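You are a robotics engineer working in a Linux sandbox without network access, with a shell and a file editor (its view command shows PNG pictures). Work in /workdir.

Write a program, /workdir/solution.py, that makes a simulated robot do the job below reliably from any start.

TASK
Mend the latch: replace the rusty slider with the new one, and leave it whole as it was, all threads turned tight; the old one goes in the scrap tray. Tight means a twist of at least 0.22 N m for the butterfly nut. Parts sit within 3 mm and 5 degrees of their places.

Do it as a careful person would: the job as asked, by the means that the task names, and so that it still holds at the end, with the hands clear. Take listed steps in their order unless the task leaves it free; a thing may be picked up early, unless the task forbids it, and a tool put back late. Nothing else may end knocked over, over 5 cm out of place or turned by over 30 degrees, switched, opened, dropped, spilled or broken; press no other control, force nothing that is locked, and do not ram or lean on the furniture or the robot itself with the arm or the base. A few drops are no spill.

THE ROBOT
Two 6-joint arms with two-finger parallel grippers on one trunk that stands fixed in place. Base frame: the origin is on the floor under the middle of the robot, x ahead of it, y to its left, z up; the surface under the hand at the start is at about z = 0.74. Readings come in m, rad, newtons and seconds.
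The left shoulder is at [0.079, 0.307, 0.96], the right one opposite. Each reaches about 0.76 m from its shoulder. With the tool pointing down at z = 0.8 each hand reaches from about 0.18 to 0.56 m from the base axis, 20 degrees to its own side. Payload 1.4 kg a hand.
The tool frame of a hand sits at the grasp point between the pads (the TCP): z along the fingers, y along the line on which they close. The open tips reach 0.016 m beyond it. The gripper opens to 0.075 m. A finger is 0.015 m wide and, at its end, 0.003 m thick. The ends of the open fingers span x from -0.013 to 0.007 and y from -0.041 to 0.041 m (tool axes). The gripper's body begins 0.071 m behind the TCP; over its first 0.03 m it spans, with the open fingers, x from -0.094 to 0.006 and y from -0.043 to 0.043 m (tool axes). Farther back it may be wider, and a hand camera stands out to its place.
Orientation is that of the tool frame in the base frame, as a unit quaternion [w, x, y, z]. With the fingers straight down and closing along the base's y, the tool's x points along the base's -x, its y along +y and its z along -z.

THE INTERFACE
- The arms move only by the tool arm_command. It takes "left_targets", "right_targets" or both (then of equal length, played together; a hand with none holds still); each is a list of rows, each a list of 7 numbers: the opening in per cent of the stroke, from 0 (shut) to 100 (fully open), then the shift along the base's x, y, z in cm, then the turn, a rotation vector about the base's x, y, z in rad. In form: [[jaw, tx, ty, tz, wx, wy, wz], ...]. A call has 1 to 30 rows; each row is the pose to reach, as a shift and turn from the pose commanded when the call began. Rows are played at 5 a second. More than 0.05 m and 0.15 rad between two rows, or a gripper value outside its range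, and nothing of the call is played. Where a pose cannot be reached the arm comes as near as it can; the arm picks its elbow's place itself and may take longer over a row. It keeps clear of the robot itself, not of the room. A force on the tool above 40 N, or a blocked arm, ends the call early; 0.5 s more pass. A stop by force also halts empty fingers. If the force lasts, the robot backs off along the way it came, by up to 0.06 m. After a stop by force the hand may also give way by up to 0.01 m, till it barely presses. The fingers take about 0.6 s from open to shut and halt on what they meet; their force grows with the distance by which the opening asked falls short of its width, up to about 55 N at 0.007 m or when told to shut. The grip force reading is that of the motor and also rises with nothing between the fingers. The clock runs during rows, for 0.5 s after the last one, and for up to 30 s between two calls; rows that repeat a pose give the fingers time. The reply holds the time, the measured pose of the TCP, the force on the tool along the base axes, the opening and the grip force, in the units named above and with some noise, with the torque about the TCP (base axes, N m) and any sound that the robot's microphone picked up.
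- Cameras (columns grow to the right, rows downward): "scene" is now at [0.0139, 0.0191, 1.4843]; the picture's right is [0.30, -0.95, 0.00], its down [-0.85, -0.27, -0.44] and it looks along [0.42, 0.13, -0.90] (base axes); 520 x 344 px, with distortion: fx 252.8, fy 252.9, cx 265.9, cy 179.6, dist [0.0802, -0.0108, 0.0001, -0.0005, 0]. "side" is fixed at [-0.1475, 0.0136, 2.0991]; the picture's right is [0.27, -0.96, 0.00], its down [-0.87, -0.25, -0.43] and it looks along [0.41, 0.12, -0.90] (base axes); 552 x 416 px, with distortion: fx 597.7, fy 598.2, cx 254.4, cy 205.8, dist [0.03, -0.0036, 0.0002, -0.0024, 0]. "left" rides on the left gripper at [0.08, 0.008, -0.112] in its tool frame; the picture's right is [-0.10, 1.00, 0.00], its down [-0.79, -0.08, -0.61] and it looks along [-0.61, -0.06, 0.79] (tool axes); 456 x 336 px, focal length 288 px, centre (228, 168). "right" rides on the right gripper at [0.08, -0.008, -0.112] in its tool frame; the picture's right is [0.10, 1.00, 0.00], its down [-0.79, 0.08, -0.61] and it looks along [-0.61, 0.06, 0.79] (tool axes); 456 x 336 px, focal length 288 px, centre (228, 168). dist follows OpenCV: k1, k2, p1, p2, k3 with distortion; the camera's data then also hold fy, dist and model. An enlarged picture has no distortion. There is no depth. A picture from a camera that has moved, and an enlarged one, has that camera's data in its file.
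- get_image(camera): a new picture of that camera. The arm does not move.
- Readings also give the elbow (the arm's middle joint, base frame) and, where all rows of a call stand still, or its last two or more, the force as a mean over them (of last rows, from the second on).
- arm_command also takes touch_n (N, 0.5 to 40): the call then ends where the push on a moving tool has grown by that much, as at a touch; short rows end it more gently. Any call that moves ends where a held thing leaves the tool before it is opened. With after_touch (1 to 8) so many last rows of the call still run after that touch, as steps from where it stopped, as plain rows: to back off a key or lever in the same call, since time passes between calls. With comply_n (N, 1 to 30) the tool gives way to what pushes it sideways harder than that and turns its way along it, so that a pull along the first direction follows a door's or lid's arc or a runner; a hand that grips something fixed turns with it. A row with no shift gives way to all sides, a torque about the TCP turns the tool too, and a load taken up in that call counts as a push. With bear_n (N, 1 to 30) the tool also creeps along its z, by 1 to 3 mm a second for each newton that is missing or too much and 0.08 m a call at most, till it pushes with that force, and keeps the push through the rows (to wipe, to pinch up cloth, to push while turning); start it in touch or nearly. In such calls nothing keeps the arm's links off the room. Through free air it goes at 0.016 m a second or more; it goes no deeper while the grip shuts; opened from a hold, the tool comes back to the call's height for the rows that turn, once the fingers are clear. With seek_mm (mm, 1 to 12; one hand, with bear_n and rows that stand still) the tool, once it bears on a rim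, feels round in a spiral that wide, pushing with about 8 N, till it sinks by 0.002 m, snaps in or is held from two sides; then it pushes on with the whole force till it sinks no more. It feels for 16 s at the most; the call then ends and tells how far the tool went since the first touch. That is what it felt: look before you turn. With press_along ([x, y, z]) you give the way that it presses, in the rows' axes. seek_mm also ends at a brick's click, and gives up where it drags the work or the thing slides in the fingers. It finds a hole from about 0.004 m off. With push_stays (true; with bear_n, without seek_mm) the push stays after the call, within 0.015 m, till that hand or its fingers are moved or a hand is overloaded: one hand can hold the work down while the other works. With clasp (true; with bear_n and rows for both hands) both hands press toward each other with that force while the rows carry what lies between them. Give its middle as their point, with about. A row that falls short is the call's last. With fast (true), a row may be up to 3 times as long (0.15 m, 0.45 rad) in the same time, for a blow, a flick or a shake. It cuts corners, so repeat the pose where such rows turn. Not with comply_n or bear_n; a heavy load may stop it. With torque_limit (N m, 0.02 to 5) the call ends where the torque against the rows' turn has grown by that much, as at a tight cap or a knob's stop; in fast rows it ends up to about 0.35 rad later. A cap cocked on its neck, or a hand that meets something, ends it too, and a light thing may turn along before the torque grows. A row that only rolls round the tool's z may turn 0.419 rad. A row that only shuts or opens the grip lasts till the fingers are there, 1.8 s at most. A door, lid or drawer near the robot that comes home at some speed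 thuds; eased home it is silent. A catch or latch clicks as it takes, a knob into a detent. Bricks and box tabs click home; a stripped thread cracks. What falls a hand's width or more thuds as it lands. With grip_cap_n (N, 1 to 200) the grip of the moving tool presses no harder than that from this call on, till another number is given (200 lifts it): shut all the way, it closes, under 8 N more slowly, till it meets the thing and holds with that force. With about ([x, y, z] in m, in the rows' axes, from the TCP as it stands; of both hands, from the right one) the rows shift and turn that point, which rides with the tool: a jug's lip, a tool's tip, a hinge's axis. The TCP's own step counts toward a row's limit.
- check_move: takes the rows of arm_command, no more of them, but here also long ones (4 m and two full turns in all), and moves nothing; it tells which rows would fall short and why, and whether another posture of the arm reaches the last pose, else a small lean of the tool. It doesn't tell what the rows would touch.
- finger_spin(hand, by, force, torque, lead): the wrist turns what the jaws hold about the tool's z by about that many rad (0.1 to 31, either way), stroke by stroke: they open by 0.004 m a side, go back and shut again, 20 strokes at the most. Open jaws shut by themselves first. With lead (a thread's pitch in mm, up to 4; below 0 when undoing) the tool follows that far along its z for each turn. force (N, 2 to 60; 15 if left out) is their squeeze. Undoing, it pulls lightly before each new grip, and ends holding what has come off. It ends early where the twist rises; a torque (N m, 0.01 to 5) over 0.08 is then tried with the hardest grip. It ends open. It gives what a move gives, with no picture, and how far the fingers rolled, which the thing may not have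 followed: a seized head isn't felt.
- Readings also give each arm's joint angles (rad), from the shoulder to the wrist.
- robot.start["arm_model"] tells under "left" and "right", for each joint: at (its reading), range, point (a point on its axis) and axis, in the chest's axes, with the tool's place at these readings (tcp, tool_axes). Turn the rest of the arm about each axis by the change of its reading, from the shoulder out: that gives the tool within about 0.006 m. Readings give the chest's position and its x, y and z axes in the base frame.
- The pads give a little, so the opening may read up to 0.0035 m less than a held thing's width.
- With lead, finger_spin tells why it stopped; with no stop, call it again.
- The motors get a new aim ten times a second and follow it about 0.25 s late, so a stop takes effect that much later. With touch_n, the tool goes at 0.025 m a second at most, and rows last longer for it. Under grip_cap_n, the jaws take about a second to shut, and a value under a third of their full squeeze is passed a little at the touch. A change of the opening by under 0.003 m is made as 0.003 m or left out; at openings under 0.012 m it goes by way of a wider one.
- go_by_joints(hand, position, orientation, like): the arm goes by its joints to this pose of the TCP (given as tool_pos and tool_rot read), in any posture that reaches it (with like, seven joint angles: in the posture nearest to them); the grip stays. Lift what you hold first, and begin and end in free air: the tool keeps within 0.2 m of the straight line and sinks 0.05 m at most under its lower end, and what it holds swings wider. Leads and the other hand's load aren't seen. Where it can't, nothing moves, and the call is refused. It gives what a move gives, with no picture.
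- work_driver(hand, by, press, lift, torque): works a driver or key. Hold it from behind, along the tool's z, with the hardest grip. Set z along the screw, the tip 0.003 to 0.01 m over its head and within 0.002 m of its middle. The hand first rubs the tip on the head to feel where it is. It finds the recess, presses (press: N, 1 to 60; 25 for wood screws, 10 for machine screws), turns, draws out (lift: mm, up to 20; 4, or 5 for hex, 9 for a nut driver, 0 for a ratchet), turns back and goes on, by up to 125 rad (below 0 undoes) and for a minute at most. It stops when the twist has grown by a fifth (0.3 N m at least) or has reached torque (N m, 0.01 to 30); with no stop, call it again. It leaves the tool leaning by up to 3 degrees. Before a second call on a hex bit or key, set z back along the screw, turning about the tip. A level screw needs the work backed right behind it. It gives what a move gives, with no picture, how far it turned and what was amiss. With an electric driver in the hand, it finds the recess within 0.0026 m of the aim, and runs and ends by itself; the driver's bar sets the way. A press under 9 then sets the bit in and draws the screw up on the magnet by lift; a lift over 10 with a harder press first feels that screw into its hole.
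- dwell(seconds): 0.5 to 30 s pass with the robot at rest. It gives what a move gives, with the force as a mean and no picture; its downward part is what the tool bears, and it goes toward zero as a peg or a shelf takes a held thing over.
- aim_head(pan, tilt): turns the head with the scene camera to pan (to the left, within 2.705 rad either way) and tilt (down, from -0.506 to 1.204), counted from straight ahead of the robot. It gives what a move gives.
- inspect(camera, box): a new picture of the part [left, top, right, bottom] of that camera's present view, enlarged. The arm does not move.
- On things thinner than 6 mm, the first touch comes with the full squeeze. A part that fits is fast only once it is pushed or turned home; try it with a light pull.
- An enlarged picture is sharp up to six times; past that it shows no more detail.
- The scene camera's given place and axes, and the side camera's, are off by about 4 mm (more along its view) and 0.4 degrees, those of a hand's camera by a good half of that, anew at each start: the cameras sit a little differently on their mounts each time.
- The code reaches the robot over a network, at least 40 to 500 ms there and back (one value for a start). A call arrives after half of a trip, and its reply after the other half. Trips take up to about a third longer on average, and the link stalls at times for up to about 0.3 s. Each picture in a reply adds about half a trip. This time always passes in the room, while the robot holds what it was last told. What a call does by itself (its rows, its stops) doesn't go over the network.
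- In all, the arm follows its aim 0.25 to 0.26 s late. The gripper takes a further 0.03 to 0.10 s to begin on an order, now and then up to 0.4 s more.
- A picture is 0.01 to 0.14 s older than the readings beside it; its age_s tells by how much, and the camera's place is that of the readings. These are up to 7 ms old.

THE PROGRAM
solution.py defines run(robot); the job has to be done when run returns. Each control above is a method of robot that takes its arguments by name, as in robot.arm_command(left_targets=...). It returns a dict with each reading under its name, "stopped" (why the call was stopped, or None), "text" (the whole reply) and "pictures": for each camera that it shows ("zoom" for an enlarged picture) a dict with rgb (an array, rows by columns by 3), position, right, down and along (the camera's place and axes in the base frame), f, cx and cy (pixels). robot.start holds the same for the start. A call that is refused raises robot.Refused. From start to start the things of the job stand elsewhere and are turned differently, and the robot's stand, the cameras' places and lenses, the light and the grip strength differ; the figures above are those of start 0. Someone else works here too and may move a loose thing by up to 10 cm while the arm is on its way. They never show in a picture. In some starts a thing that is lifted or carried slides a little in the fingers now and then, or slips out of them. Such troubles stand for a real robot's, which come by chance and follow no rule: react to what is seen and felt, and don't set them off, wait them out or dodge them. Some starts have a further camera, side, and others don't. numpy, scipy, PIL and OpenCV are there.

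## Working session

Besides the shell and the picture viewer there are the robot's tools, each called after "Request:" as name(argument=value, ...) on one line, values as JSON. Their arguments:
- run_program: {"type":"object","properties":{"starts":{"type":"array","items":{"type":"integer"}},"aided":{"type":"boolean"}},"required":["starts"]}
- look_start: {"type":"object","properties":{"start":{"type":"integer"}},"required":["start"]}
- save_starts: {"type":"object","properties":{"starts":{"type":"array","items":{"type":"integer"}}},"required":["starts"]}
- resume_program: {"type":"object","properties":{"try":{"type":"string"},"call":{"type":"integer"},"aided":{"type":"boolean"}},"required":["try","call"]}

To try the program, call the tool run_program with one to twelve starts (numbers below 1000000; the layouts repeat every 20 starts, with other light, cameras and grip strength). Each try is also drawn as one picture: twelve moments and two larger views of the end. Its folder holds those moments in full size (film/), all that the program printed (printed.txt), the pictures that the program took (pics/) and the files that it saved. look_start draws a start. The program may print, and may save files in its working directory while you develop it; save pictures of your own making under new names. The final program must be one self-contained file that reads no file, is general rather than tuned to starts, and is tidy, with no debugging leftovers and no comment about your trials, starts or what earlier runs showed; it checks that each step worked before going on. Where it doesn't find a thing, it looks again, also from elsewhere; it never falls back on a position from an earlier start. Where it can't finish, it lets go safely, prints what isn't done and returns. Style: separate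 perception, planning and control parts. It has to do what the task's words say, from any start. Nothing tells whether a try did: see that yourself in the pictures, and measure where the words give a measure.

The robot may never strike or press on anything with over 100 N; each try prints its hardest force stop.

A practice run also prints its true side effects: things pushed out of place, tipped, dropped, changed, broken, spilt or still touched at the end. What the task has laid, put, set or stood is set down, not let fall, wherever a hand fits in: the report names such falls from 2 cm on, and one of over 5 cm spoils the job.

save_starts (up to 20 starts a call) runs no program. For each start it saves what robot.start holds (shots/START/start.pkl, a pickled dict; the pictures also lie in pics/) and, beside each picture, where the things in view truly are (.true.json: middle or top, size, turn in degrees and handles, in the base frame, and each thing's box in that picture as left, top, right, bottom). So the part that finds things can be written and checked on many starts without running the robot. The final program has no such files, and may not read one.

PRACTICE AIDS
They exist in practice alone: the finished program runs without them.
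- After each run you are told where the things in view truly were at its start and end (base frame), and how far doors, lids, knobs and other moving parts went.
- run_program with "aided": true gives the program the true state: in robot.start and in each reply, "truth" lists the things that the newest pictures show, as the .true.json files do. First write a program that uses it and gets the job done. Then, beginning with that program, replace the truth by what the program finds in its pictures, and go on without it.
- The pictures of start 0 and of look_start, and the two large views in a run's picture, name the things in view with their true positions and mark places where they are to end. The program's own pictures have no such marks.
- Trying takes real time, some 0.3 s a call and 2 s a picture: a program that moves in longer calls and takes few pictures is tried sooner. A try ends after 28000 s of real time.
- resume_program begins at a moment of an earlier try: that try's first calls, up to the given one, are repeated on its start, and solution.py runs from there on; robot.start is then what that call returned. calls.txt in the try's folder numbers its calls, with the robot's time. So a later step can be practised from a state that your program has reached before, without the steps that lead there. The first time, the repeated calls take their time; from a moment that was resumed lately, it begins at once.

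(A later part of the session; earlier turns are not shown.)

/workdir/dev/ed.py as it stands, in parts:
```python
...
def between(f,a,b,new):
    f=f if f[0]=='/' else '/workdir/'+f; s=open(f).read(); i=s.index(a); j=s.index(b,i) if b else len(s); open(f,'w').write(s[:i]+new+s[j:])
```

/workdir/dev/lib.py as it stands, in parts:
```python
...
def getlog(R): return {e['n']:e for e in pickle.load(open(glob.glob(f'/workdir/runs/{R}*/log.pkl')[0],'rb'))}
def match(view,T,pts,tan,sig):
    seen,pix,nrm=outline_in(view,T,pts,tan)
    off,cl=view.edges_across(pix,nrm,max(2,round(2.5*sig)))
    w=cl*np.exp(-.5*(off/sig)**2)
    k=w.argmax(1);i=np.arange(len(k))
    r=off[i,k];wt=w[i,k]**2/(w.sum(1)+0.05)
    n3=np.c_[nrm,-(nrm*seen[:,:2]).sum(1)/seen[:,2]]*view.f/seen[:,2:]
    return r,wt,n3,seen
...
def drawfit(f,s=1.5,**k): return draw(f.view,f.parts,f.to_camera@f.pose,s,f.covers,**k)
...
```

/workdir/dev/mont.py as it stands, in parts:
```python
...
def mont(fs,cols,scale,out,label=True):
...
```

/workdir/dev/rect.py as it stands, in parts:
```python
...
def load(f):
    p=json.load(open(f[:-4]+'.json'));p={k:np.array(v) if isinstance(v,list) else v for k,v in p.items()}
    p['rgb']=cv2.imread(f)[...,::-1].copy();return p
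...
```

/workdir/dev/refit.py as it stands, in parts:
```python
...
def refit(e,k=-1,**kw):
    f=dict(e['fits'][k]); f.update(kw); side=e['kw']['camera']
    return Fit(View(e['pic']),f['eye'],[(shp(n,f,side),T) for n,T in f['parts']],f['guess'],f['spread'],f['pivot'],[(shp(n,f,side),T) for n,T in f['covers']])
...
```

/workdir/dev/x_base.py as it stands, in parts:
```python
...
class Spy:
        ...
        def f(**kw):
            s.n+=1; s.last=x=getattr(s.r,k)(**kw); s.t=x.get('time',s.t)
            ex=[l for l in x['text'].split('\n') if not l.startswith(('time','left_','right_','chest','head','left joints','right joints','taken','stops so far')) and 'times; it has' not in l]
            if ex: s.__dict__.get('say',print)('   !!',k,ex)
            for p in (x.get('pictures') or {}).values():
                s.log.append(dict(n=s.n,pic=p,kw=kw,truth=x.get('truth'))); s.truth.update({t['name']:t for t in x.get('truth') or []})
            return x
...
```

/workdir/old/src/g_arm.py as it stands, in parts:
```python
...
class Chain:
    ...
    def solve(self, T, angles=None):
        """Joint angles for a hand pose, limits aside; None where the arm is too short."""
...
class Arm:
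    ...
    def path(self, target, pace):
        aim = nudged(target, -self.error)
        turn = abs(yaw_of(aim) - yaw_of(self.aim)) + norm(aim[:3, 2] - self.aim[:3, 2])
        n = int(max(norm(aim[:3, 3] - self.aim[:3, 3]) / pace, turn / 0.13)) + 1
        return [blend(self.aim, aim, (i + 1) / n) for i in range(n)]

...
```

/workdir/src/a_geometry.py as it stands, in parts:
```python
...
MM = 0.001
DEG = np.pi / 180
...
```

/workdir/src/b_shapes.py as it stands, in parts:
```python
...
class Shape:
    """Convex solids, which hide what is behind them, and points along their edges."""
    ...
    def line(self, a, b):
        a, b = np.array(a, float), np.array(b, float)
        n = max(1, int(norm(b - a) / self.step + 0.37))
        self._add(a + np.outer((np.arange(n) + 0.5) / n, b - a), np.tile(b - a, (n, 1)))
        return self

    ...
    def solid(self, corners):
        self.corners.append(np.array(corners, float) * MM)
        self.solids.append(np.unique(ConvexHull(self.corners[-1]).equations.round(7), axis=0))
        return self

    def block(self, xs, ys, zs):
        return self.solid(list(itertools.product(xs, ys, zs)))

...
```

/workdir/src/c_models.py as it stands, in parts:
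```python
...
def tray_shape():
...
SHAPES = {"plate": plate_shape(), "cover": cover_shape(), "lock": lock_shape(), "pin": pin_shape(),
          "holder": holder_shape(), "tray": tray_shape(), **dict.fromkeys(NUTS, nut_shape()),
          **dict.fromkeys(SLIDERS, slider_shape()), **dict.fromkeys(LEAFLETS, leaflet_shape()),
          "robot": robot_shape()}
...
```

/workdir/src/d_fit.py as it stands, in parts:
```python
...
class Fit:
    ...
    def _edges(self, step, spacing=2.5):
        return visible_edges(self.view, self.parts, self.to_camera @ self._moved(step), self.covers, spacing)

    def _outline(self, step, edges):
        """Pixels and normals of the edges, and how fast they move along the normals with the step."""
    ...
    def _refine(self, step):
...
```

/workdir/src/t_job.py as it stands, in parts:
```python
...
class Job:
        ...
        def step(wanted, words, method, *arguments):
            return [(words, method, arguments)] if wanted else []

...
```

```bash
cd /workdir; cat dev/x_base.py dev/x_log.py dev/x_drop.py dev/lib.py dev/refit.py dev/ed.py dev/tr.sh dev/build.py; cat dev/t.py; ls /tmp/looks.pkl; cat dev/flex.py | head -30
```

```text
import pickle,time
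np.set_printoptions(precision=1,suppress=True,linewidth=200)
def fmt(T): return f'{T[:3,3]*1000} {rotvec(T)/DEG}'
class Spy:
    def __init__(s,r): s.r=r; s.start=r.start; s.Refused=r.Refused; s.n=0; s.last=r.start; s.log=[]; s.truth={t['name']:t for t in r.start.get('truth',[])}; s.t=0
    def __getattr__(s,k):
        def f(**kw):
            s.n+=1; s.last=x=getattr(s.r,k)(**kw); s.t=x.get('time',s.t)
            ex=[l for l in x['text'].split('\n') if not l.startswith(('time','left_','right_','chest','head','left joints','right joints','taken','stops so far')) and 'times; it has' not in l]
            if ex: s.__dict__.get('say',print)('   !!',k,ex)
            for p in (x.get('pictures') or {}).values():
                s.log.append(dict(n=s.n,pic=p,kw=kw,truth=x.get('truth'))); s.truth.update({t['name']:t for t in x.get('truth') or []})
            return x
        return f
    def save(s): pickle.dump(s.log,open('log.pkl','wb'))
TN={'plate':('latch plate',0),'holder':('lock holder',90),'new slider':('slider',0),'rusty slider':('rusty slider',0),'tray':('scrap tray',90),'first leaflet':('latch leaflet',90),'second leaflet':('radio leaflet',90),'lock':('cylinder lock',0),'pin':('stop pin',0),'cover':('latch cover',0)}
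def truepose(truth,name):
    n,d=TN[name]; t=truth.get(n)
    if t: return pose((*t['centre'][:2],t['foot_top_z'][0]),(0,0,(t['yaw']+d)*DEG))


import sys,traceback
OUT=open('trace.txt','w'); JOB=[]; FIX=[]
def say(*a):
    r=JOB[0]; print(r.n,'%.0fs'%r.t,*a,file=OUT,flush=True)
def v3(v,k=1000,d=1): return '['+' '.join(f'{x*k:.{d}f}' for x in v)+']'
def g6(g): return v3(g[:3])+v3(g[3:],1/DEG)
def hook(cls,name,after=None,before=None):
    f=getattr(cls,name)
    def g(s,*a,**k):
        b=before(s,*a,**k) if before else None
        r=f(s,*a,**k)
        if after: after(s,r,b,*a,**k)
        return r
    setattr(cls,name,g)
def gname(g): return f"w{g.width*1000:.0f}/{yaw_of(g.pose)/DEG:.0f}/{rotvec(spin(-yaw_of(g.pose))@g.pose)[1]/DEG:.0f}"
def sname(shape): return next((n for n,s in SHAPES.items() if s is shape),None)
def _fit(s,r,b,view,eye,parts,guess,spread,pivot=None,covers=()):
    who=sys._getframe(2).f_code.co_name
    if who not in('examine','<genexpr>'): say('  fit',who,sname(parts[0][0]),'q%.2f w%.2f n%d'%(s.quality,s.weakest,s.count),g6(s.step))
    JOB[0].log[-1].setdefault('fits',[]).append(dict(who=who,eye=eye,parts=[(sname(a),T) for a,T in parts],guess=guess,spread=spread,pivot=pivot,covers=[(sname(a),T) for a,T in covers],pose=s.pose,width={k:JOB[0].w.get(k) for k in('left','right')}))
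hook(Fit,'__init__',_fit)
hook(Lookout,'examine',lambda s,r,b,n,g:say(' examine',n,'%.2f'%r[0],v3(r[1][:3,3],1000,0),v3(rotvec(r[1]),1/DEG,0)))
hook(Lookout,'find_seated',lambda s,r,b,n,c,p:say(' seated',n,c,r,'col%.2f'%COL[0]))
hook(Lookout,'find_fallen',lambda s,r,b,n,near,least:say(' fallen',n,r,fmt(s.scene.pose(n)) if r else '',tr(n)))
hook(Search,'fit',lambda s,r,b,*a:say('  searchfit',s.name,'q%.2f'%r.quality,g6(r.step),'tilt %.0f'%(tilt_of(r.pose)/DEG)))
COL=[0]; _cs=colour_scores
def colour_scores(*a): r=_cs(*a); COL[0]=r.max(); return r
def _note(s,r,b,*a): JOB[0].w[s.side]=s.width
hook(Arm,'note',_note)
def _gl(s,r,b,*T,**k): say('   ',sys._getframe(2).f_code.co_name,'z%.0f'%((T[-1][2,3]-TABLE)*1000),'off',g6(gap(T[-1],s.pose)),'F',v3(s.force,1,0),'w%.1f'%(s.width*1000))
hook(Arm,'glide',_gl)
def _mv(s,r,b,T,*a):
    who=sys._getframe(2).f_code.co_name
    if who=='turn_nut': say('    nut yaw %.1f'%(yaw_of(s.pose)/DEG),'off',g6(gap(T,s.pose)),'F',v3(s.force,1,0),'M %.2f'%s.torque[2],'w%.1f'%(s.width*1000))
hook(Arm,'move',_mv)
hook(Arm,'correct',lambda s,r,b,T:FIX.append(dict(n=JOB[0].n,side=s.side,read=s.read,true=T,loaded=s.burden[0],name=sys._getframe(2).f_locals.get('name'))))
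def tr(*ns): return [(n,t['centre'],t['yaw'],t['tilt']) for n in ns for t in [JOB[0].truth.get(TN.get(n,[0])[0])] if t]
hook(Job,'move',lambda s,r,b,n,*a:say('MOVED',tr(n)),lambda s,n,side,g,sp:say('MOVE',n,side,gname(g),sp.carrier,v3(sp.place[:3,3],1000,0),'%.0f'%(yaw_of(sp.place)/DEG)))
hook(Hand,'travel',lambda s,r,b,T:say('  travel',s.arm.side,v3(T[:3,3],1000,0),'off',g6(gap(T,s.arm.pose)),'trim',g6(s.arm.trim)))
for _n in('fit_slider','tighten','survey','free_hands'): hook(Job,_n,None,lambda s,*a,_n=_n:say(_n.upper(),*a))
def _tr(s,*a): Exception.__init__(s,*a); say('TROUBLE',*a)
Trouble.__init__=_tr
_run=run
def run(robot):
    robot=Spy(robot); robot.w={}; JOB.append(robot); robot.say=say; t=time.time()
    try: _run(robot)
    except Exception as e: say(traceback.format_exc()); print('CRASH',repr(e)[:150],traceback.extract_tb(e.__traceback__)[-1].line[:80])
    finally: robot.save(); pickle.dump(FIX,open('fix.pkl','wb')); print('real %.0fs'%(time.time()-t))

# experiment: let each thing fall once, somewhere on its way, and record how it lies
RNG=np.random.default_rng()
class Fell(Exception): pass
_follow=Arm.follow
def follow(s,legs,pace):
    hand=sys._getframe(1).f_locals.get('self')
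    if isinstance(hand,Hand) and hand.load in DROPS:
        cs=[s.command]
        for T,sw in legs: cs+=s.chain.between(cs[-1],s.command_for(T),pace,sw)
        k=int(RNG.integers(1,len(cs))); DROPS.remove(hand.load)
        s.play(cs[:k]); s.jaw=hand.grip.width+14*MM; T=s.pose@hand.hold; say('DROP',hand.load,fmt(T))
        JOB[0].log.append(dict(n=-JOB[0].n,kw={},drop=(hand.load,T),places=dict(hand.scene.places)))
        s.play((cs[k:k+1]*3)[:3]); raise Fell()
    _follow(s,legs,pace)
Arm.follow=follow
DROPS=[]
def jrun(s):
    s.survey(); R=JOB[0]; lk=s.lookout
    def shoot(name):
        for h in s.hands.values():
            if h.load: h.unload(); h.arm.move(shift(z=.06)@h.arm.pose)
            h.park()
        lk.go_to(lk.posts[0])
        for x in (0.58,0.32):
            for y in (-0.18,0.58,0.2): lk.zoom((x,y,TABLE),0.2)
        t=R.truth.get(TN[name][0]); say('LIES',name,t); print(name,t['centre'],t['yaw'],t['tilt'])
        lk.zoom(np.array(t['centre']),.115 if name in SLIDERS else .05)
    s.make_room()
    for n in PEGS: s.put_into('holder',n)
    for name,c in (('rusty slider','tray'),('pin','plate'),('lock','plate'),('new slider','plate')):
        DROPS.append(name)
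        try: s.put_into(c,name)
        except Fell: shoot(name)
Job.run=jrun
import sys,glob,json,pickle,time
for f in sorted(glob.glob('/workdir/src/*.py')): exec(compile(open(f).read(),f,'exec'))
exec(open('/workdir/dev/x_base.py').read())
from rect import load
from mont import mont
def getlog(R): return {e['n']:e for e in pickle.load(open(glob.glob(f'/workdir/runs/{R}*/log.pkl')[0],'rb'))}
def match(view,T,pts,tan,sig):
    seen,pix,nrm=outline_in(view,T,pts,tan)
    off,cl=view.edges_across(pix,nrm,max(2,round(2.5*sig)))
    w=cl*np.exp(-.5*(off/sig)**2)
    k=w.argmax(1);i=np.arange(len(k))
    r=off[i,k];wt=w[i,k]**2/(w.sum(1)+0.05)
    n3=np.c_[nrm,-(nrm*seen[:,:2]).sum(1)/seen[:,2]]*view.f/seen[:,2:]
    return r,wt,n3,seen
def draw(view,parts,T,s=2,covers=(),im=None,gamma=1):
    if im is None:
        im=cv2.resize(view.rgb[...,::-1],None,fx=s,fy=s,interpolation=cv2.INTER_CUBIC);im=(255*(im/255.)**gamma).astype('u1')
    pts,tan=visible_edges(view,parts,T,covers)
    if len(pts)==0: return im
    r,wt,_,_=match(view,T,pts,tan,1)
    for (u,v),w in zip(view.pixels(apply(T,pts)),wt):
        cv2.circle(im,(int((u+.5)*s),int((v+.5)*s)),1 if s>1.2 else 0,(0,255,0) if w>.3 else (255,0,255),-1)
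    return im
def drawfit(f,s=1.5,**k): return draw(f.view,f.parts,f.to_camera@f.pose,s,f.covers,**k)
def layout(s):
    truth={t['name']:t for f in glob.glob(f'/workdir/shots/{s%20}/pics/*.true.json') for t in json.load(open(f))['things']}
    P={n:truepose(truth,n) for n in ('plate','holder','new slider','tray',*LEAFLETS)}
    if P['holder'] is None: P['holder']=shift(*(P['second leaflet'][:3,3]-(.219,-.57,0)))
    if P['second leaflet'] is None: P['second leaflet']=shift(.219,-.57)@P['holder']@spin(np.pi)
    if P['first leaflet'] is None: P['first leaflet']=shift(.19,-.1)@P['holder']
    if P['tray'] is None: t=truth['scrap']; P['tray']=pose((*t['top'][:2],.74),(0,0,(t['yaw']+90)*DEG))
    return P
class Fake:
    "serves the head pictures of a logged survey"
    def __init__(s,R,first=0):
        s.L=[e for e in getlog(R).values() if e['kw'].get('camera')=='scene' and e['n']>=first]; s.start={'pictures':{'scene':0}}; s.n=0
        k=[i for i,e in enumerate(s.L) if 'box' not in e['kw']]+[len(s.L)]; s.L=s.L[k[0]:k[1]]
    def aim_head(s,**k): pass
    def get_image(s,camera): return {'pictures':{'scene':s.L[0]['pic']}}
    def inspect(s,camera,box):
        e=min(s.L[1:],key=lambda e:np.abs(np.array(e['kw']['box'])-box).sum()); b=e['kw']['box']
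        if np.abs(np.array(b)-box).max()<.08*(b[3]-b[1]): return {'pictures':{'zoom':e['pic']}}
        w=View(s.L[0]['pic']); k=w.width/(box[2]-box[0]); p=dict(e['pic']); p.update(f=w.f*k,cx=(w.cx-box[0])*k,cy=(w.cy-box[1])*k)
        g=np.stack(np.meshgrid(np.arange(w.width),np.arange(w.height)),-1); r=View(p).rays(g); im=np.zeros((w.height,w.width,3),'u1')
        for v in sorted((View(e['pic']) for e in s.L),key=lambda v:v.f):
            px=v.pixels(r).astype('f4'); m=v.shows(px.reshape(-1,2)).reshape(im.shape[:2]); im[m]=cv2.remap(v.rgb,px,None,cv2.INTER_CUBIC)[m]
        p['rgb']=im; return {'pictures':{'zoom':p}}
from lib import *
def shp(n,f,side='left'): return SHAPES[n] if n else gripper_shape(f['width'][side])
def refit(e,k=-1,**kw):
    f=dict(e['fits'][k]); f.update(kw); side=e['kw']['camera']
    return Fit(View(e['pic']),f['eye'],[(shp(n,f,side),T) for n,T in f['parts']],f['guess'],f['spread'],f['pivot'],[(shp(n,f,side),T) for n,T in f['covers']])
if __name__=='__main__':
    L=getlog(sys.argv[1]); ims=[]
    for n in sys.argv[4:]:
        n,*k=map(int,n.split(':')); F=refit(L[n],*k); print(n,'q%.2f w%.2f'%(F.quality,F.weakest),F.step[:3]*1000,F.step[3:]/DEG); ims.append(drawfit(F,float(sys.argv[3])))
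    mont(ims,int(sys.argv[2]),1,'/workdir/v/a.png')
def sub(f,a,b):
    f=f if f[0]=='/' else '/workdir/'+f; s=open(f).read(); assert s.count(a)==1,(f,a[:50],s.count(a)); open(f,'w').write(s.replace(a,b))
def between(f,a,b,new):
    f=f if f[0]=='/' else '/workdir/'+f; s=open(f).read(); i=s.index(a); j=s.index(b,i) if b else len(s); open(f,'w').write(s[:i]+new+s[j:])
#!/bin/bash
# tr.sh RUN from to : trace lines by call number
awk -v a=$2 -v b=$3 '$1>=a && $1<=b' /workdir/runs/$1*/trace.txt | sed 's/  */ /g; s/ [0-9]*s / /; s/-0\.0/0/g; s/\b0\.0/0/g; s/\b0\././g' | cut -c1-${4:-150}
import sys,glob
fs=sorted(glob.glob('/workdir/src/*.py'))+[f'/workdir/dev/{a}.py' for a in sys.argv[1:]]
open('/workdir/solution.py','w').write(''.join(open(f).read() for f in fs))
compile(open('/workdir/solution.py').read(),'solution.py','exec')
from refit import *
out=[]
for d in sorted(glob.glob('/workdir/runs/02[57]_*')):
    L=getlog(d.split('/')[-1])
    for n,e in L.items():
        for k,f in enumerate(e.get('fits',[])[:1]):
            if f['who'] in('locate','in_fingers'): out.append(dict(run=d[-11:],n=n,pic=e['pic'],kw=e['kw'],fits=[f],who=f['who'],name=f['parts'][0][0]))
pickle.dump(out,open('/tmp/looks.pkl','wb')); print(Counter((e['who'],e['name']) for e in out))
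s=SHAPES['tray']
for side in (-1,1):
    s.line((-110,46.5*side,4.3),(110,46.5*side,4.3)); s.line((121.5*side,-36,4.3),(121.5*side,36,4.3))
ims=[]
for e in out:
    if e['name']=='tray' and e['run'][:3]=='027' and (e['run'][-2:]!='94' or e['n']<110):
        F=refit(e); print(e['run'],e['n'],'q%.2f w%.2f'%(F.quality,F.weakest),F.step[:3]*1000,F.step[3:]/DEG); ims.append(drawfit(F,1))
mont(ims,4,1,'/workdir/v/a.png')
/tmp/looks.pkl
from plan_t import *
np.set_printoptions(precision=2)
rows=[]
for d in sorted(glob.glob('/workdir/runs/027_*')):
    L=getlog(d.split('/')[-1])
    for f in pickle.load(open(d+'/fix.pkl','rb')):
        if d.endswith('94') and f['n']>102: continue
        fit=L[f['n']]['fits'][0]; ch=chains[f['side']]; R=f['read']; J=ch.jacobian(R); tau=np.zeros(6); kind='free'
        if f['loaded'].any():
            n,T=fit['covers'][1]; w,p=WEIGHTS[n]; r=apply(T,p)-fit['covers'][0][1][:3,3]; kind=n[:4]
            if n in SLIDERS and T[2,3]<TABLE+.023: continue
            tau=J.T@np.r_[-w*UP,np.cross(r,-w*UP)]
        a,pl,ax=ch.posture(R)
        def grav(p,k): t=J.T@np.r_[-UP,np.cross(p-R[:3,3],-UP)]; t[k:]=0; return t
        g=grav(apply(R,(.035,0,.11)),6)
        rows.append(dict(key=d[-2:]+f['side'],y=gap(R,f['true']),J=J,tau=tau,g=g,kind=kind,T=T if kind!='free' else 0,name=f['name']))
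W=np.array([1e3]*3+[1/(.4*DEG)]*3)
def feats(r,mode):
    F=[r['J']*r['tau']] if mode>=1 else [np.zeros((6,1))]
    if mode==2: F.append(r['J']*r['g'])
    if mode==3: F=[r['J']*(r['tau']+8*r['g']),r['J']*np.tanh((r['tau']+8*r['g'])/.05)]
    return np.hstack(F)
keys=sorted({r['key'] for r in rows})
for mode in ():
    m=feats(rows[0],mode).shape[1]; A=np.zeros((6*len(rows),m+12*len(keys))); y=np.concatenate([r['y']*W for r in rows])
    for i,r in enumerate(rows):
        k=m+12*keys.index(r['key']); A[6*i:6*i+6,:m]=feats(r,mode)*W[:,None]*.1; A[6*i:6*i+6,k:k+12]=np.c_[r['J'],np.eye(6)]*Arm.FAULTS*W[:,None]
    x=np.linalg.solve(A.T@A+np.eye(A.shape[1]),A.T@y); c=x[:m]*.1; print(mode,'c(mrad/Nm)',c*1000)
    E={}
    for key in keys:
```

```bash
cd /workdir/dev; cat > t.py <<'E'
from refit import *
out=[e for e in pickle.load(open('/tmp/looks.pkl','rb')) if e['name']=='tray' and e['run'][:3]=='027' and (e['run'][-2:]!='94' or e['n']<110)]
s=SHAPES['tray']
for side in (-1,1):
    s.line((-110,46.5*side,4.3),(110,46.5*side,4.3)); s.line((121.5*side,-36,4.3),(121.5*side,36,4.3))
ims=[]
for e in out[:12:3]:
    F=refit(e); print(e['run'],e['n'],'q%.2f w%.2f'%(F.quality,F.weakest),F.step[:3]*1000,F.step[3:]/DEG); ims.append(drawfit(F,2))
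mont(ims,2,1,'/workdir/v/a.png')
print([t for t in json.load(open(glob.glob('/workdir/shots/0/pics/*scene*.true.json')[0]))['things'] if 'scrap' in t['name']])
E
python3 t.py
```

```text
027_start80 111 q0.56 w0.52 [-7.9 -5.3 -5.9] [2.3 0.  0. ]
027_start86 137 q0.58 w0.58 [-3.   0.8 -4.9] [ 2.8 -1.1  0.3]
027_start90 113 q0.53 w0.52 [ -1.1 -12.2  -4.5] [-2.8  0.  -0. ]
027_start94 106 q0.55 w0.50 [ -5.6 -10.6  -2.6] [1. 2. 0.]
[{'name': 'scrap', 'top': [0.405, -0.169, 0.744], 'size': [0.094, 0.244], 'yaw': -93.0}, {'name': 'scrap tray', 'centre': [0.405, -0.169, 0.752], 'size': [0.1, 0.25, 0.025], 'yaw': -93.0, 'tilt': 0, 'foot_top_z': [0.74, 0.765], 'box': [335, 155, 382, 235]}]
```

View /workdir/v/a.png

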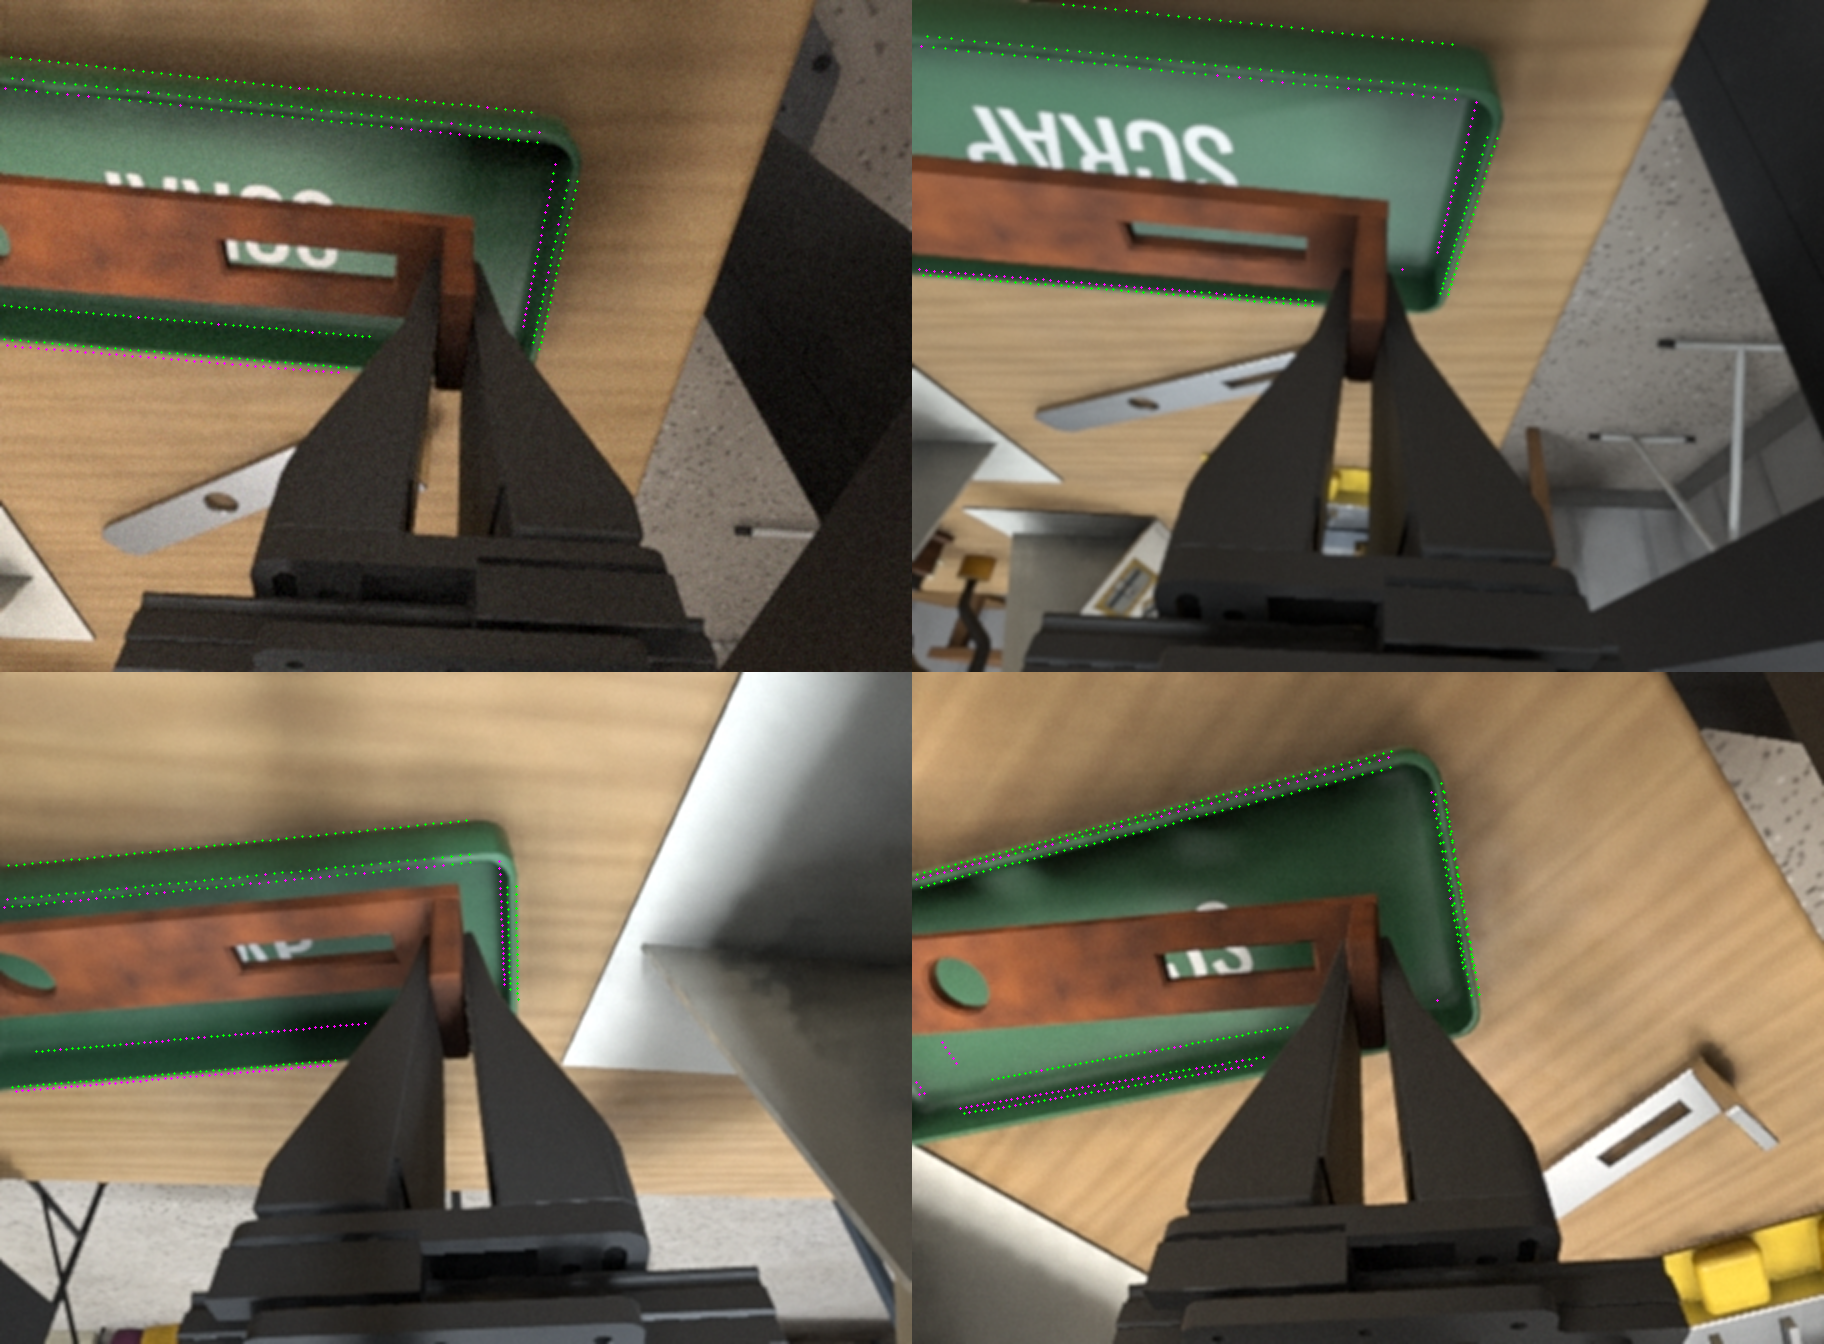

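```bash
cd /workdir/dev; cat > t.py <<'E'
from refit import *
print(Counter(str(t['size']) for s in range(20) for f in glob.glob(f'/workdir/shots/{s}/pics/*.true.json') for t in json.load(open(f))['things'] if 'scrap' in t['name']))
E
python3 t.py; cd ..; for d in runs/027_* runs/025_*; do echo $d; grep -m1 -A6 "locate tray" $d/trace.txt | grep -E "locate tray|set_down" | sed 's/  */ /g' | cut -c1-120; done
```

```text
Counter({'[0.094, 0.244]': 80, '[0.1, 0.25, 0.025]': 80})
runs/027_start80
111 315s fit locate tray q0.56 w0.53 n303 [-6.8 -4.8 -6.4][2.0 1.3 0.4]
113 327s set_down z10 off [5.4 1.7 7.0][-0.2 -1.3 0.4] F [-0 -2 2] w6.7
runs/027_start82
120 330s fit locate tray q0.51 w0.50 n218 [-10.3 -6.9 0.6][-3.9 0.6 -0.1]
122 342s set_down z10 off [-0.6 -0.1 0.4][0.1 0.1 0.1] F [-1 -0 -3] w6.7
123 346s set_down z3 off [0.2 2.0 7.0][0.8 0.0 0.3] F [-0 -0 -0] w6.7
runs/027_start84
101 272s fit locate tray q0.61 w0.56 n194 [1.4 -11.5 -3.3][-2.5 -1.0 0.7]
103 284s set_down z13 off [3.7 -8.0 13.9][-2.2 -0.4 0.2] F [-1 0 1] w6.6
runs/027_start86
137 342s fit locate tray q0.63 w0.59 n292 [-2.9 0.8 -4.9][2.8 -1.1 0.3]
139 353s set_down z13 off [7.7 1.9 9.0][0.5 -1.4 -0.1] F [-1 0 2] w6.7
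runs/027_start87
93 241s fit locate tray q0.66 w0.64 n177 [-2.0 -13.9 0.1][-2.6 1.2 -0.2]
95 252s set_down z15 off [0.4 -7.7 17.0][-2.1 0.2 -0.1] F [-3 4 0] w6.7
runs/027_start88
110 287s fit locate tray q0.61 w0.57 n325 [-8.2 -4.5 -7.7][2.6 1.1 0.1]
112 298s set_down z12 off [4.6 0.3 9.4][0.0 -1.0 -0.1] F [-0 1 3] w6.8
runs/027_start90
113 294s fit locate tray q0.61 w0.58 n307 [-1.6 -12.4 -4.1][-2.5 -0.4 0.2]
115 307s set_down z10 off [-1.3 -3.5 14.7][-1.1 0.4 0.3] F [-2 2 0] w6.7
runs/027_start91
99 262s fit locate tray q0.73 w0.70 n178 [-3.6 -4.5 2.4][0.5 1.0 0.3]
101 273s set_down z14 off [-1.8 -1.8 4.6][-0.6 0.4 0.3] F [1 1 -2] w6.6
runs/027_start93
106 298s fit locate tray q0.51 w0.35 n137 [-4.0 -7.6 3.0][-0.3 0.5 -0.7]
108 310s set_down z13 off [0.6 -3.9 6.6][-1.0 -0.1 -0.2] F [2 -1 -2] w6.6
runs/027_start94
106 277s fit locate tray q0.58 w0.53 n383 [-5.1 -9.5 -11.4][0.7 2.5 0.1]
runs/027_start98
122 316s fit locate tray q0.64 w0.63 n259 [-13.3 -8.1 -5.4][-2.7 -0.1 0.8]
124 328s set_down z10 off [-3.5 2.1 9.9][1.0 0.5 0.4] F [3 0 2] w6.7
runs/027_start99
114 296s fit locate tray q0.63 w0.59 n308 [-7.5 -2.4 -5.1][2.7 1.1 0.3]
116 307s set_down z11 off [8.7 4.5 9.6][0.6 -1.9 0.1] F [-2 -0 3] w6.7
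runs/025_start61
120 323s fit locate tray q0.77 w0.64 n92 [6.1 -0.3 -2.8][-0.2 -0.2 0.1]
122 334s set_down z10 off [4.0 -1.2 14.2][-0.4 -1.1 0.4] F [1 -1 2] w6.7 
runs/025_start63
109 313s fit locate tray q0.82 w0.58 n63 [-3.6 -4.4 3.0][-0.3 0.3 -0.5]
111 324s set_down z11 off [3.4 -6.2 10.1][-1.4 -0.7 0.0] F [2 -3 -2] w6.7 
runs/025_start64
93 264s fit locate tray q0.60 w0.09 n51 [0.7 0.3 -0.3][-0.1 -0.0 0.5]
93 264s fit locate tray q0.59 w0.46 n133 [9.1 1.7 5.7][-1.1 -0.0 -0.1]
95 276s set_down z14 off [1.3 -2.8 5.2][-0.7 -0.3 -0.1] F [-0 0 -2] w6.6 
runs/025_start65
112 319s fit locate tray q0.81 w0.80 n91 [5.2 -0.3 0.9][-0.2 0.0 0.3]
114 331s set_down z13 off [-0.8 -3.7 4.6][-0.8 0.4 0.1] F [3 -2 -2] w6.7 
runs/025_start67
runs/025_start69
86 238s fit locate tray q0.79 w0.77 n258 [-1.0 -4.7 2.2][-0.5 -0.6 0.1]
88 249s set_down z13 off [1.5 -6.7 10.7][-2.0 0.1 0.0] F [1 -1 -1] w6.8 
runs/025_start71
runs/025_start72
109 311s fit locate tray q0.74 w0.69 n226 [-4.2 1.6 2.9][-1.9 0.2 0.3]
111 322s set_down z10 off [1.8 -0.6 7.6][-0.1 -0.6 0.0] F [-1 2 0] w6.7 
runs/025_start73
runs/025_start75
runs/025_start76
104 312s fit locate tray q0.78 w0.39 n56 [-2.0 -5.6 7.5][-0.9 0.0 -0.6]
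104 312s fit locate tray q0.80 w0.48 n56 [-2.2 -7.6 6.5][-1.1 -0.3 -0.6]
runs/025_start77
```

```bash
cd /workdir/dev; cat > t.py <<'E'
from refit import *
ims=[]
for r in ('027_start94','027_start80'):
    L=getlog(r)
    for n,e in L.items():
        if e['kw'].get('camera')=='scene' and e.get('fits') and e['fits'][0]['parts'][0][0]=='tray':
            F=refit(e,0); print(n,F.quality,F.step[:3]*1000); ims.append(drawfit(F,1.8)); break
out=[e for e in pickle.load(open('/tmp/looks.pkl','rb')) if e['name']=='tray' and e['run'][:3]=='027' and (e['run'][-2:]!='94' or e['n']<110)]
for k in (9,2):
    im=cv2.resize(out[k]['pic']['rgb'][20:250,0:346,::-1],(936,619),interpolation=cv2.INTER_CUBIC); ims.append((255*(im/255.)**.6).astype('u1'))
mont(ims,2,1,'/workdir/v/a.png')
E
python3 t.py
```

```text
17 0.7994346630233292 [ 1.1 -0.4 -0.7]
17 0.6580736851959199 [ 3.  -1.6 -1.8]
```

View /workdir/v/a.png

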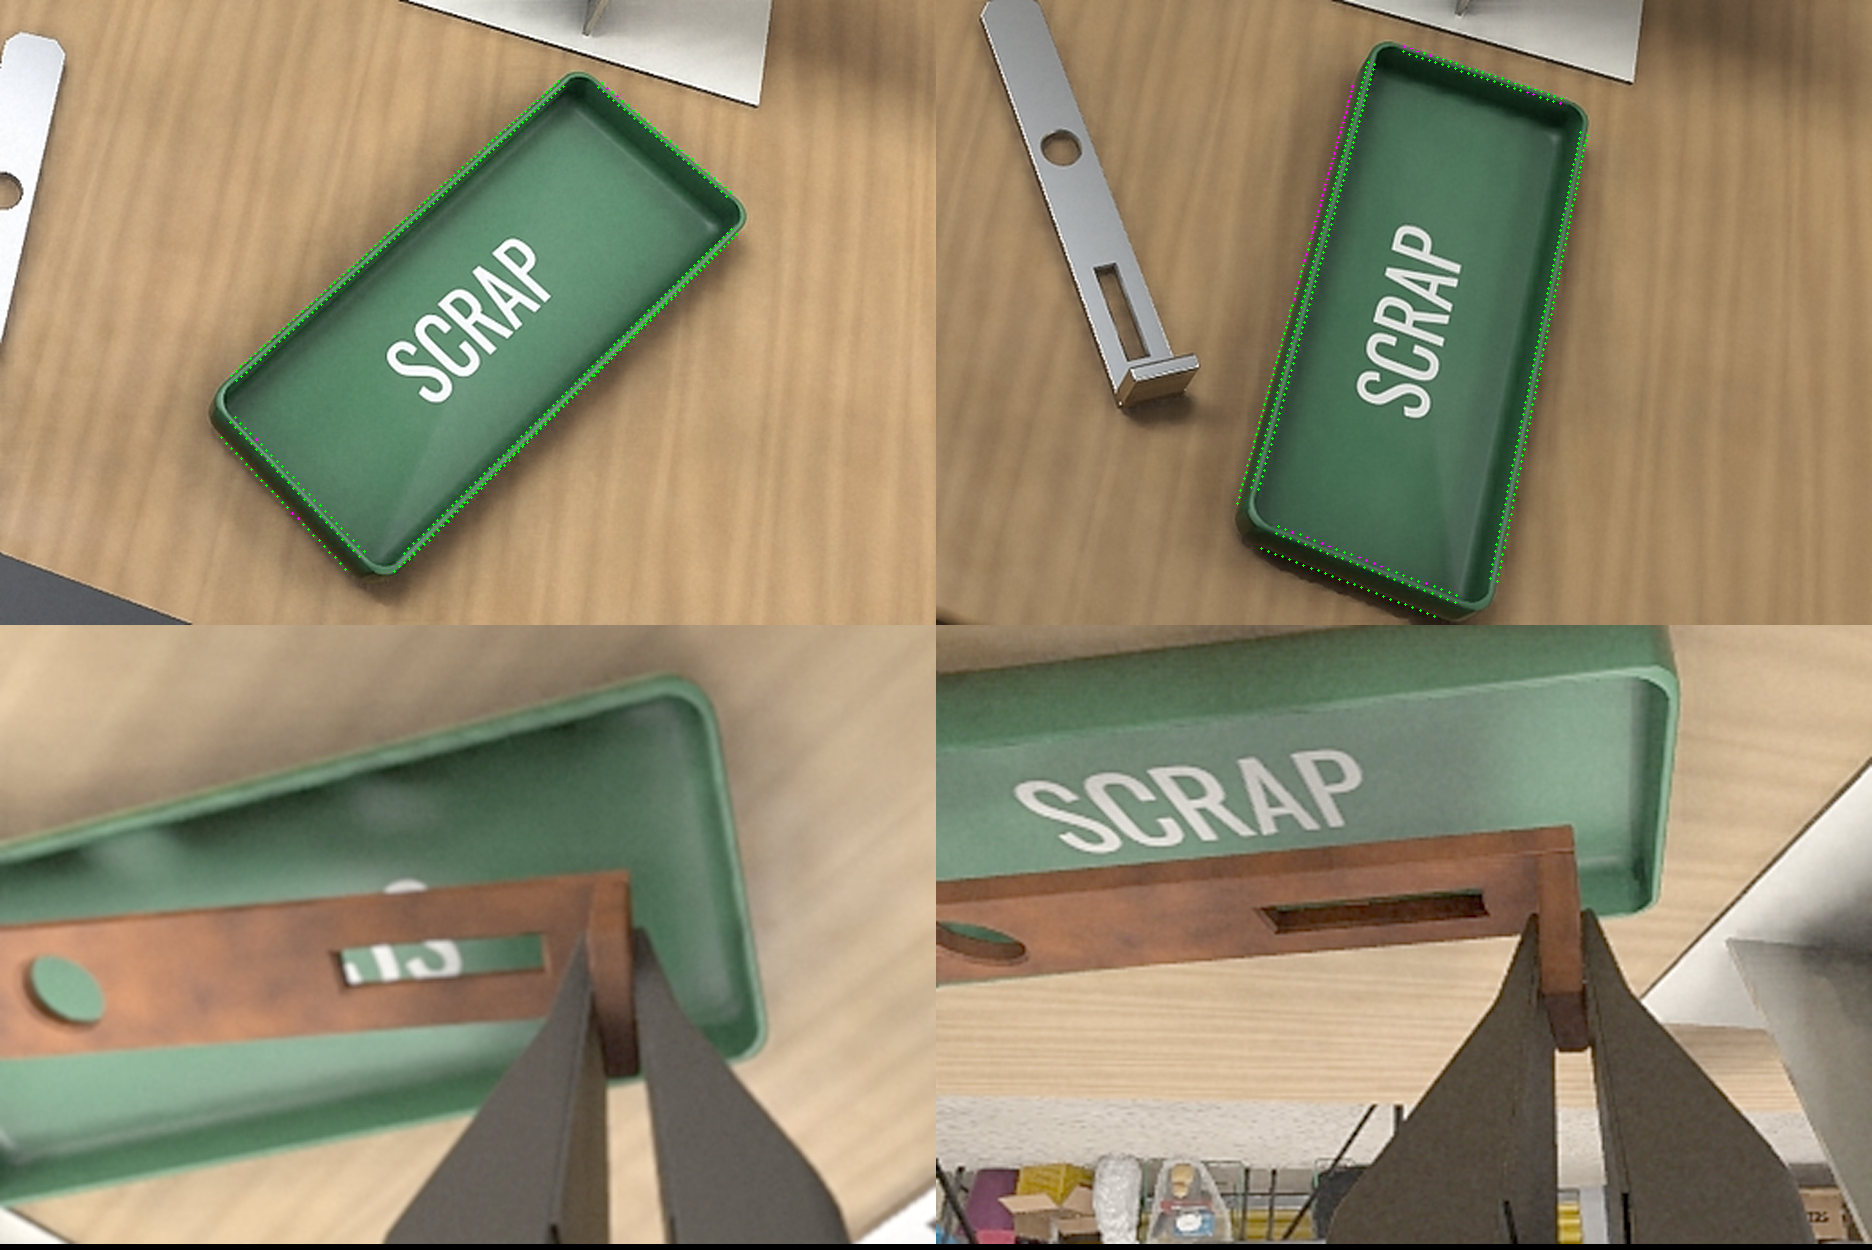

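```bash
cd /workdir/dev; cat > t.py <<'E'
from refit import *
import os
if not os.path.exists('/tmp/trays.pkl'):
    out=[e for e in pickle.load(open('/tmp/looks.pkl','rb')) if e['name']=='tray' and (e['run'][-2:]!='94' or e['n']<110)]
    for d in sorted(glob.glob('/workdir/runs/02[57]_*')):
        for n,e in getlog(d.split('/')[-1]).items():
            if e['kw'].get('camera')=='scene' and e.get('fits') and e['fits'][0]['parts'][0][0]=='tray':
                out.append(dict(run=d[-11:],n=n,pic=e['pic'],kw=e['kw'],fits=e['fits'][:1],who='head',name='tray')); break
    pickle.dump(out,open('/tmp/trays.pkl','wb'))
out=pickle.load(open('/tmp/trays.pkl','rb'))
def mk(P):
    s=Shape(3.0); kind=[]; outw=[]
    for side in (-1,1):
        for k,(o,z) in enumerate(P):
            s.line((-110,(50+o)*side,z),(110,(50+o)*side,z)); outw+=[(0,side,0)]*(len(s.points)-len(outw))
            s.line(((125+o)*side,-36,z),((125+o)*side,36,z)); outw+=[(side,0,0)]*(len(s.points)-len(outw)); kind+=[k]*(len(s.points)-len(kind))
        s.solid([(x,(50+o)*side,z) for o,z in P for x in (-125,125)]).solid([((125+o)*side,y,z) for o,z in P for y in (-50,50)])
    s.block((-120,120),(-45,45),(0,P[3][1]))
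    return s,np.array(kind),np.array(outw,float)
P=np.array([(1,24.5),(-2.5,25),(-2,1.5),(-4.5,5.5)])
for it in range(6):
    s,kind,outw=mk(P); SHAPES['tray']=s; H=np.eye(8)/2**2; g=-(P-np.array([(0,24.5),(-3,24.5),(-1,1.5),(-4,5)])).ravel()/2**2; Q=[]; S=[]
    for e in out:
        F=refit(e,0); Q.append(F.quality)
        if e['who']!='head': f=e['fits'][0]; S.append(np.r_[f['covers'][0][1][:3,:3].T@F.step[:3]*1000,f['covers'][0][1][:3,:3].T@F.step[3:]/DEG])
        ed=F._edges(F.step); idx=[np.abs(s.points-p).sum(1).argmin() for p in ed[0]]
        T=F.to_camera@F.pose; r,wt,n3,seen=match(F.view,T,*ed,2.0 if it<3 else 1.2); _,_,A=F._outline(F.step,ed)
        w=n3@T[:3,:3]*MM; B=np.zeros((len(r),8)); i=np.arange(len(r)); B[i,2*kind[idx]]=(w*outw[idx]).sum(1); B[i,2*kind[idx]+1]=w[:,2]
        W=wt[:,None]/30; N=A.T@(A*W)+np.diag(F.spread**-2); C=A.T@(B*W); a=A.T@(W[:,0]*r)-F.step/F.spread**2
        H+=B.T@(B*W)-C.T@np.linalg.solve(N,C); g+=B.T@(W[:,0]*r)-C.T@np.linalg.solve(N,a)
    print(P.ravel(),'q %.3f'%np.mean(Q),np.mean(S,0),np.std(S,0)); P=P+np.linalg.solve(H,g).reshape(4,2)
print(np.array(S))
E
python3 t.py
```

```text
[ 1.  24.5 -2.5 25.  -2.   1.5 -4.5  5.5] q 0.623 [ 2.7 -0.9  0.1 -0.3 -0.2  0. ] [5.5 5.4 3.3 0.5 1.3 0.3]
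[ 0.3 25.3 -2.5 26.5 -2.2  3.  -5.   7. ] q 0.692 [ 2.9 -0.4  0.6 -0.5 -0.2  0. ] [5.5 5.2 3.9 0.6 1.4 0.3]
[-0.2 25.6 -2.6 26.6 -1.9  3.6 -5.4  7.1] q 0.703 [ 3.2  0.1  0.7 -0.5 -0.1  0.1] [5.8 4.9 3.6 0.7 0.7 0.3]
[-0.3 25.7 -2.6 26.4 -1.5  4.3 -5.4  6.9] q 0.715 [ 2.8 -0.1  1.  -0.5 -0.1  0.1] [6.1 5.4 2.7 0.6 0.8 0.3]
[-0.4 25.8 -2.7 26.4 -1.3  4.4 -5.3  6.5] q 0.720 [ 2.5 -0.3  0.7 -0.6 -0.3  0.1] [6.  5.4 2.7 0.5 0.7 0.3]
[-0.4 25.8 -2.7 26.3 -1.2  4.5 -5.3  6.2] q 0.723 [ 2.7 -0.2  0.6 -0.6 -0.3  0.1] [6.1 5.5 2.9 0.6 0.8 0.3]
[[ -2.    6.1  -3.1  -0.7   0.   -0.1]
 [  3.5  -2.7  -1.8  -1.4   0.   -0.1]
 [  8.2   8.6  -4.    1.3   0.8   0.2]
 [  1.7   5.    0.3   0.2  -0.2   0.3]
 [ -6.4  -1.7   2.3  -0.5  -0.9   0. ]
 [ -0.7  -3.6   6.1  -0.1  -0.4  -0.3]
 [  7.9  -2.5   3.8  -1.1  -0.8  -0. ]
 [  8.3  -0.6   3.9  -0.9  -0.8  -0. ]
 [  7.9  -1.7   3.8  -1.   -0.8  -0. ]
 [  8.4  -1.5   4.2  -1.   -0.8  -0.1]
 [  8.3  -1.7   4.   -1.1  -0.8  -0.1]
 [ -5.7   7.9  -2.7  -0.3   0.7  -0.1]
 [  8.9 -10.   -2.4  -0.5  -0.5   0. ]
 [  5.9   4.5  -0.9  -0.1   0.    0.4]
 [ -3.5   1.6   3.8  -1.1  -0.6   0.6]
 [  8.   -1.2   0.5  -1.2  -0.2   0.4]
 [ -6.9   7.8   0.5   0.1  -0.3  -0.1]
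 [  7.7  -3.7   1.6  -1.   -0.2  -0. ]
 [  4.1  -3.8  -3.6  -0.5  -0.4   0.8]
 [  5.3  -6.   -2.1  -0.7  -1.5  -0.4]
 [-10.4  -2.3  -2.4  -0.3   2.4  -0.1]
 [  7.8 -11.5   0.7  -0.5  -0.6   0.5]
 [ -3.8   7.9   1.4  -0.3  -0.3   0.1]]
```

```bash
cd /workdir/dev; python3 - <<'E'
from ed import *
between('src/c_models.py','def tray_shape','def leaflet_shape','''def tray_shape():
    s, wall = Shape(3.0), ((0.3, 24.7), (2.7, 25.1), (1.2, 3.5), (5.3, 5.2))
    for side in (-1, 1):
        for inset, z in wall:
            s.line((-110, (50 - inset) * side, z), (110, (50 - inset) * side, z))
            s.line(((125 - inset) * side, -36, z), ((125 - inset) * side, 36, z))
        s.solid([(x, (50 - inset) * side, z) for inset, z in wall for x in (-125, 125)])
        s.solid([((125 - inset) * side, y, z) for inset, z in wall for y in (-50, 50)])
    return s.block((-122, 122), (-47, 47), (0, 4))


''')
E
cat > t.py <<'E'
from refit import *
out=pickle.load(open('/tmp/looks.pkl','rb')); t0=time.time(); tt=0
for e in out:
    if e['run']=='027_start94' and e['n']>110: continue
    t=time.time(); F=refit(e); tt+=time.time()-t
    sc=lambda t:t[1]-.002*np.sum((t[0]/F.spread)**2)
    b=max((F._refine(F.step+s*1.3*F.spread*np.eye(6)[i]) for i in range(3) for s in(-1,1)),key=sc)
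    if sc(b)>sc((F.step,F.quality))+.02: print(e['run'],e['n'],e['who'],e['name'],'%.2f->%.2f'%(F.quality,b[1]),F.step[:3]*1000,F.step[3:]/DEG,b[0][:3]*1000,b[0][3:]/DEG)
print(len(out),tt,time.time()-t0)
E
python3 t.py
```

```text
Still running in the background as job /tmp/bash_jobs.1000/706221839a12 (pid 7282).
```

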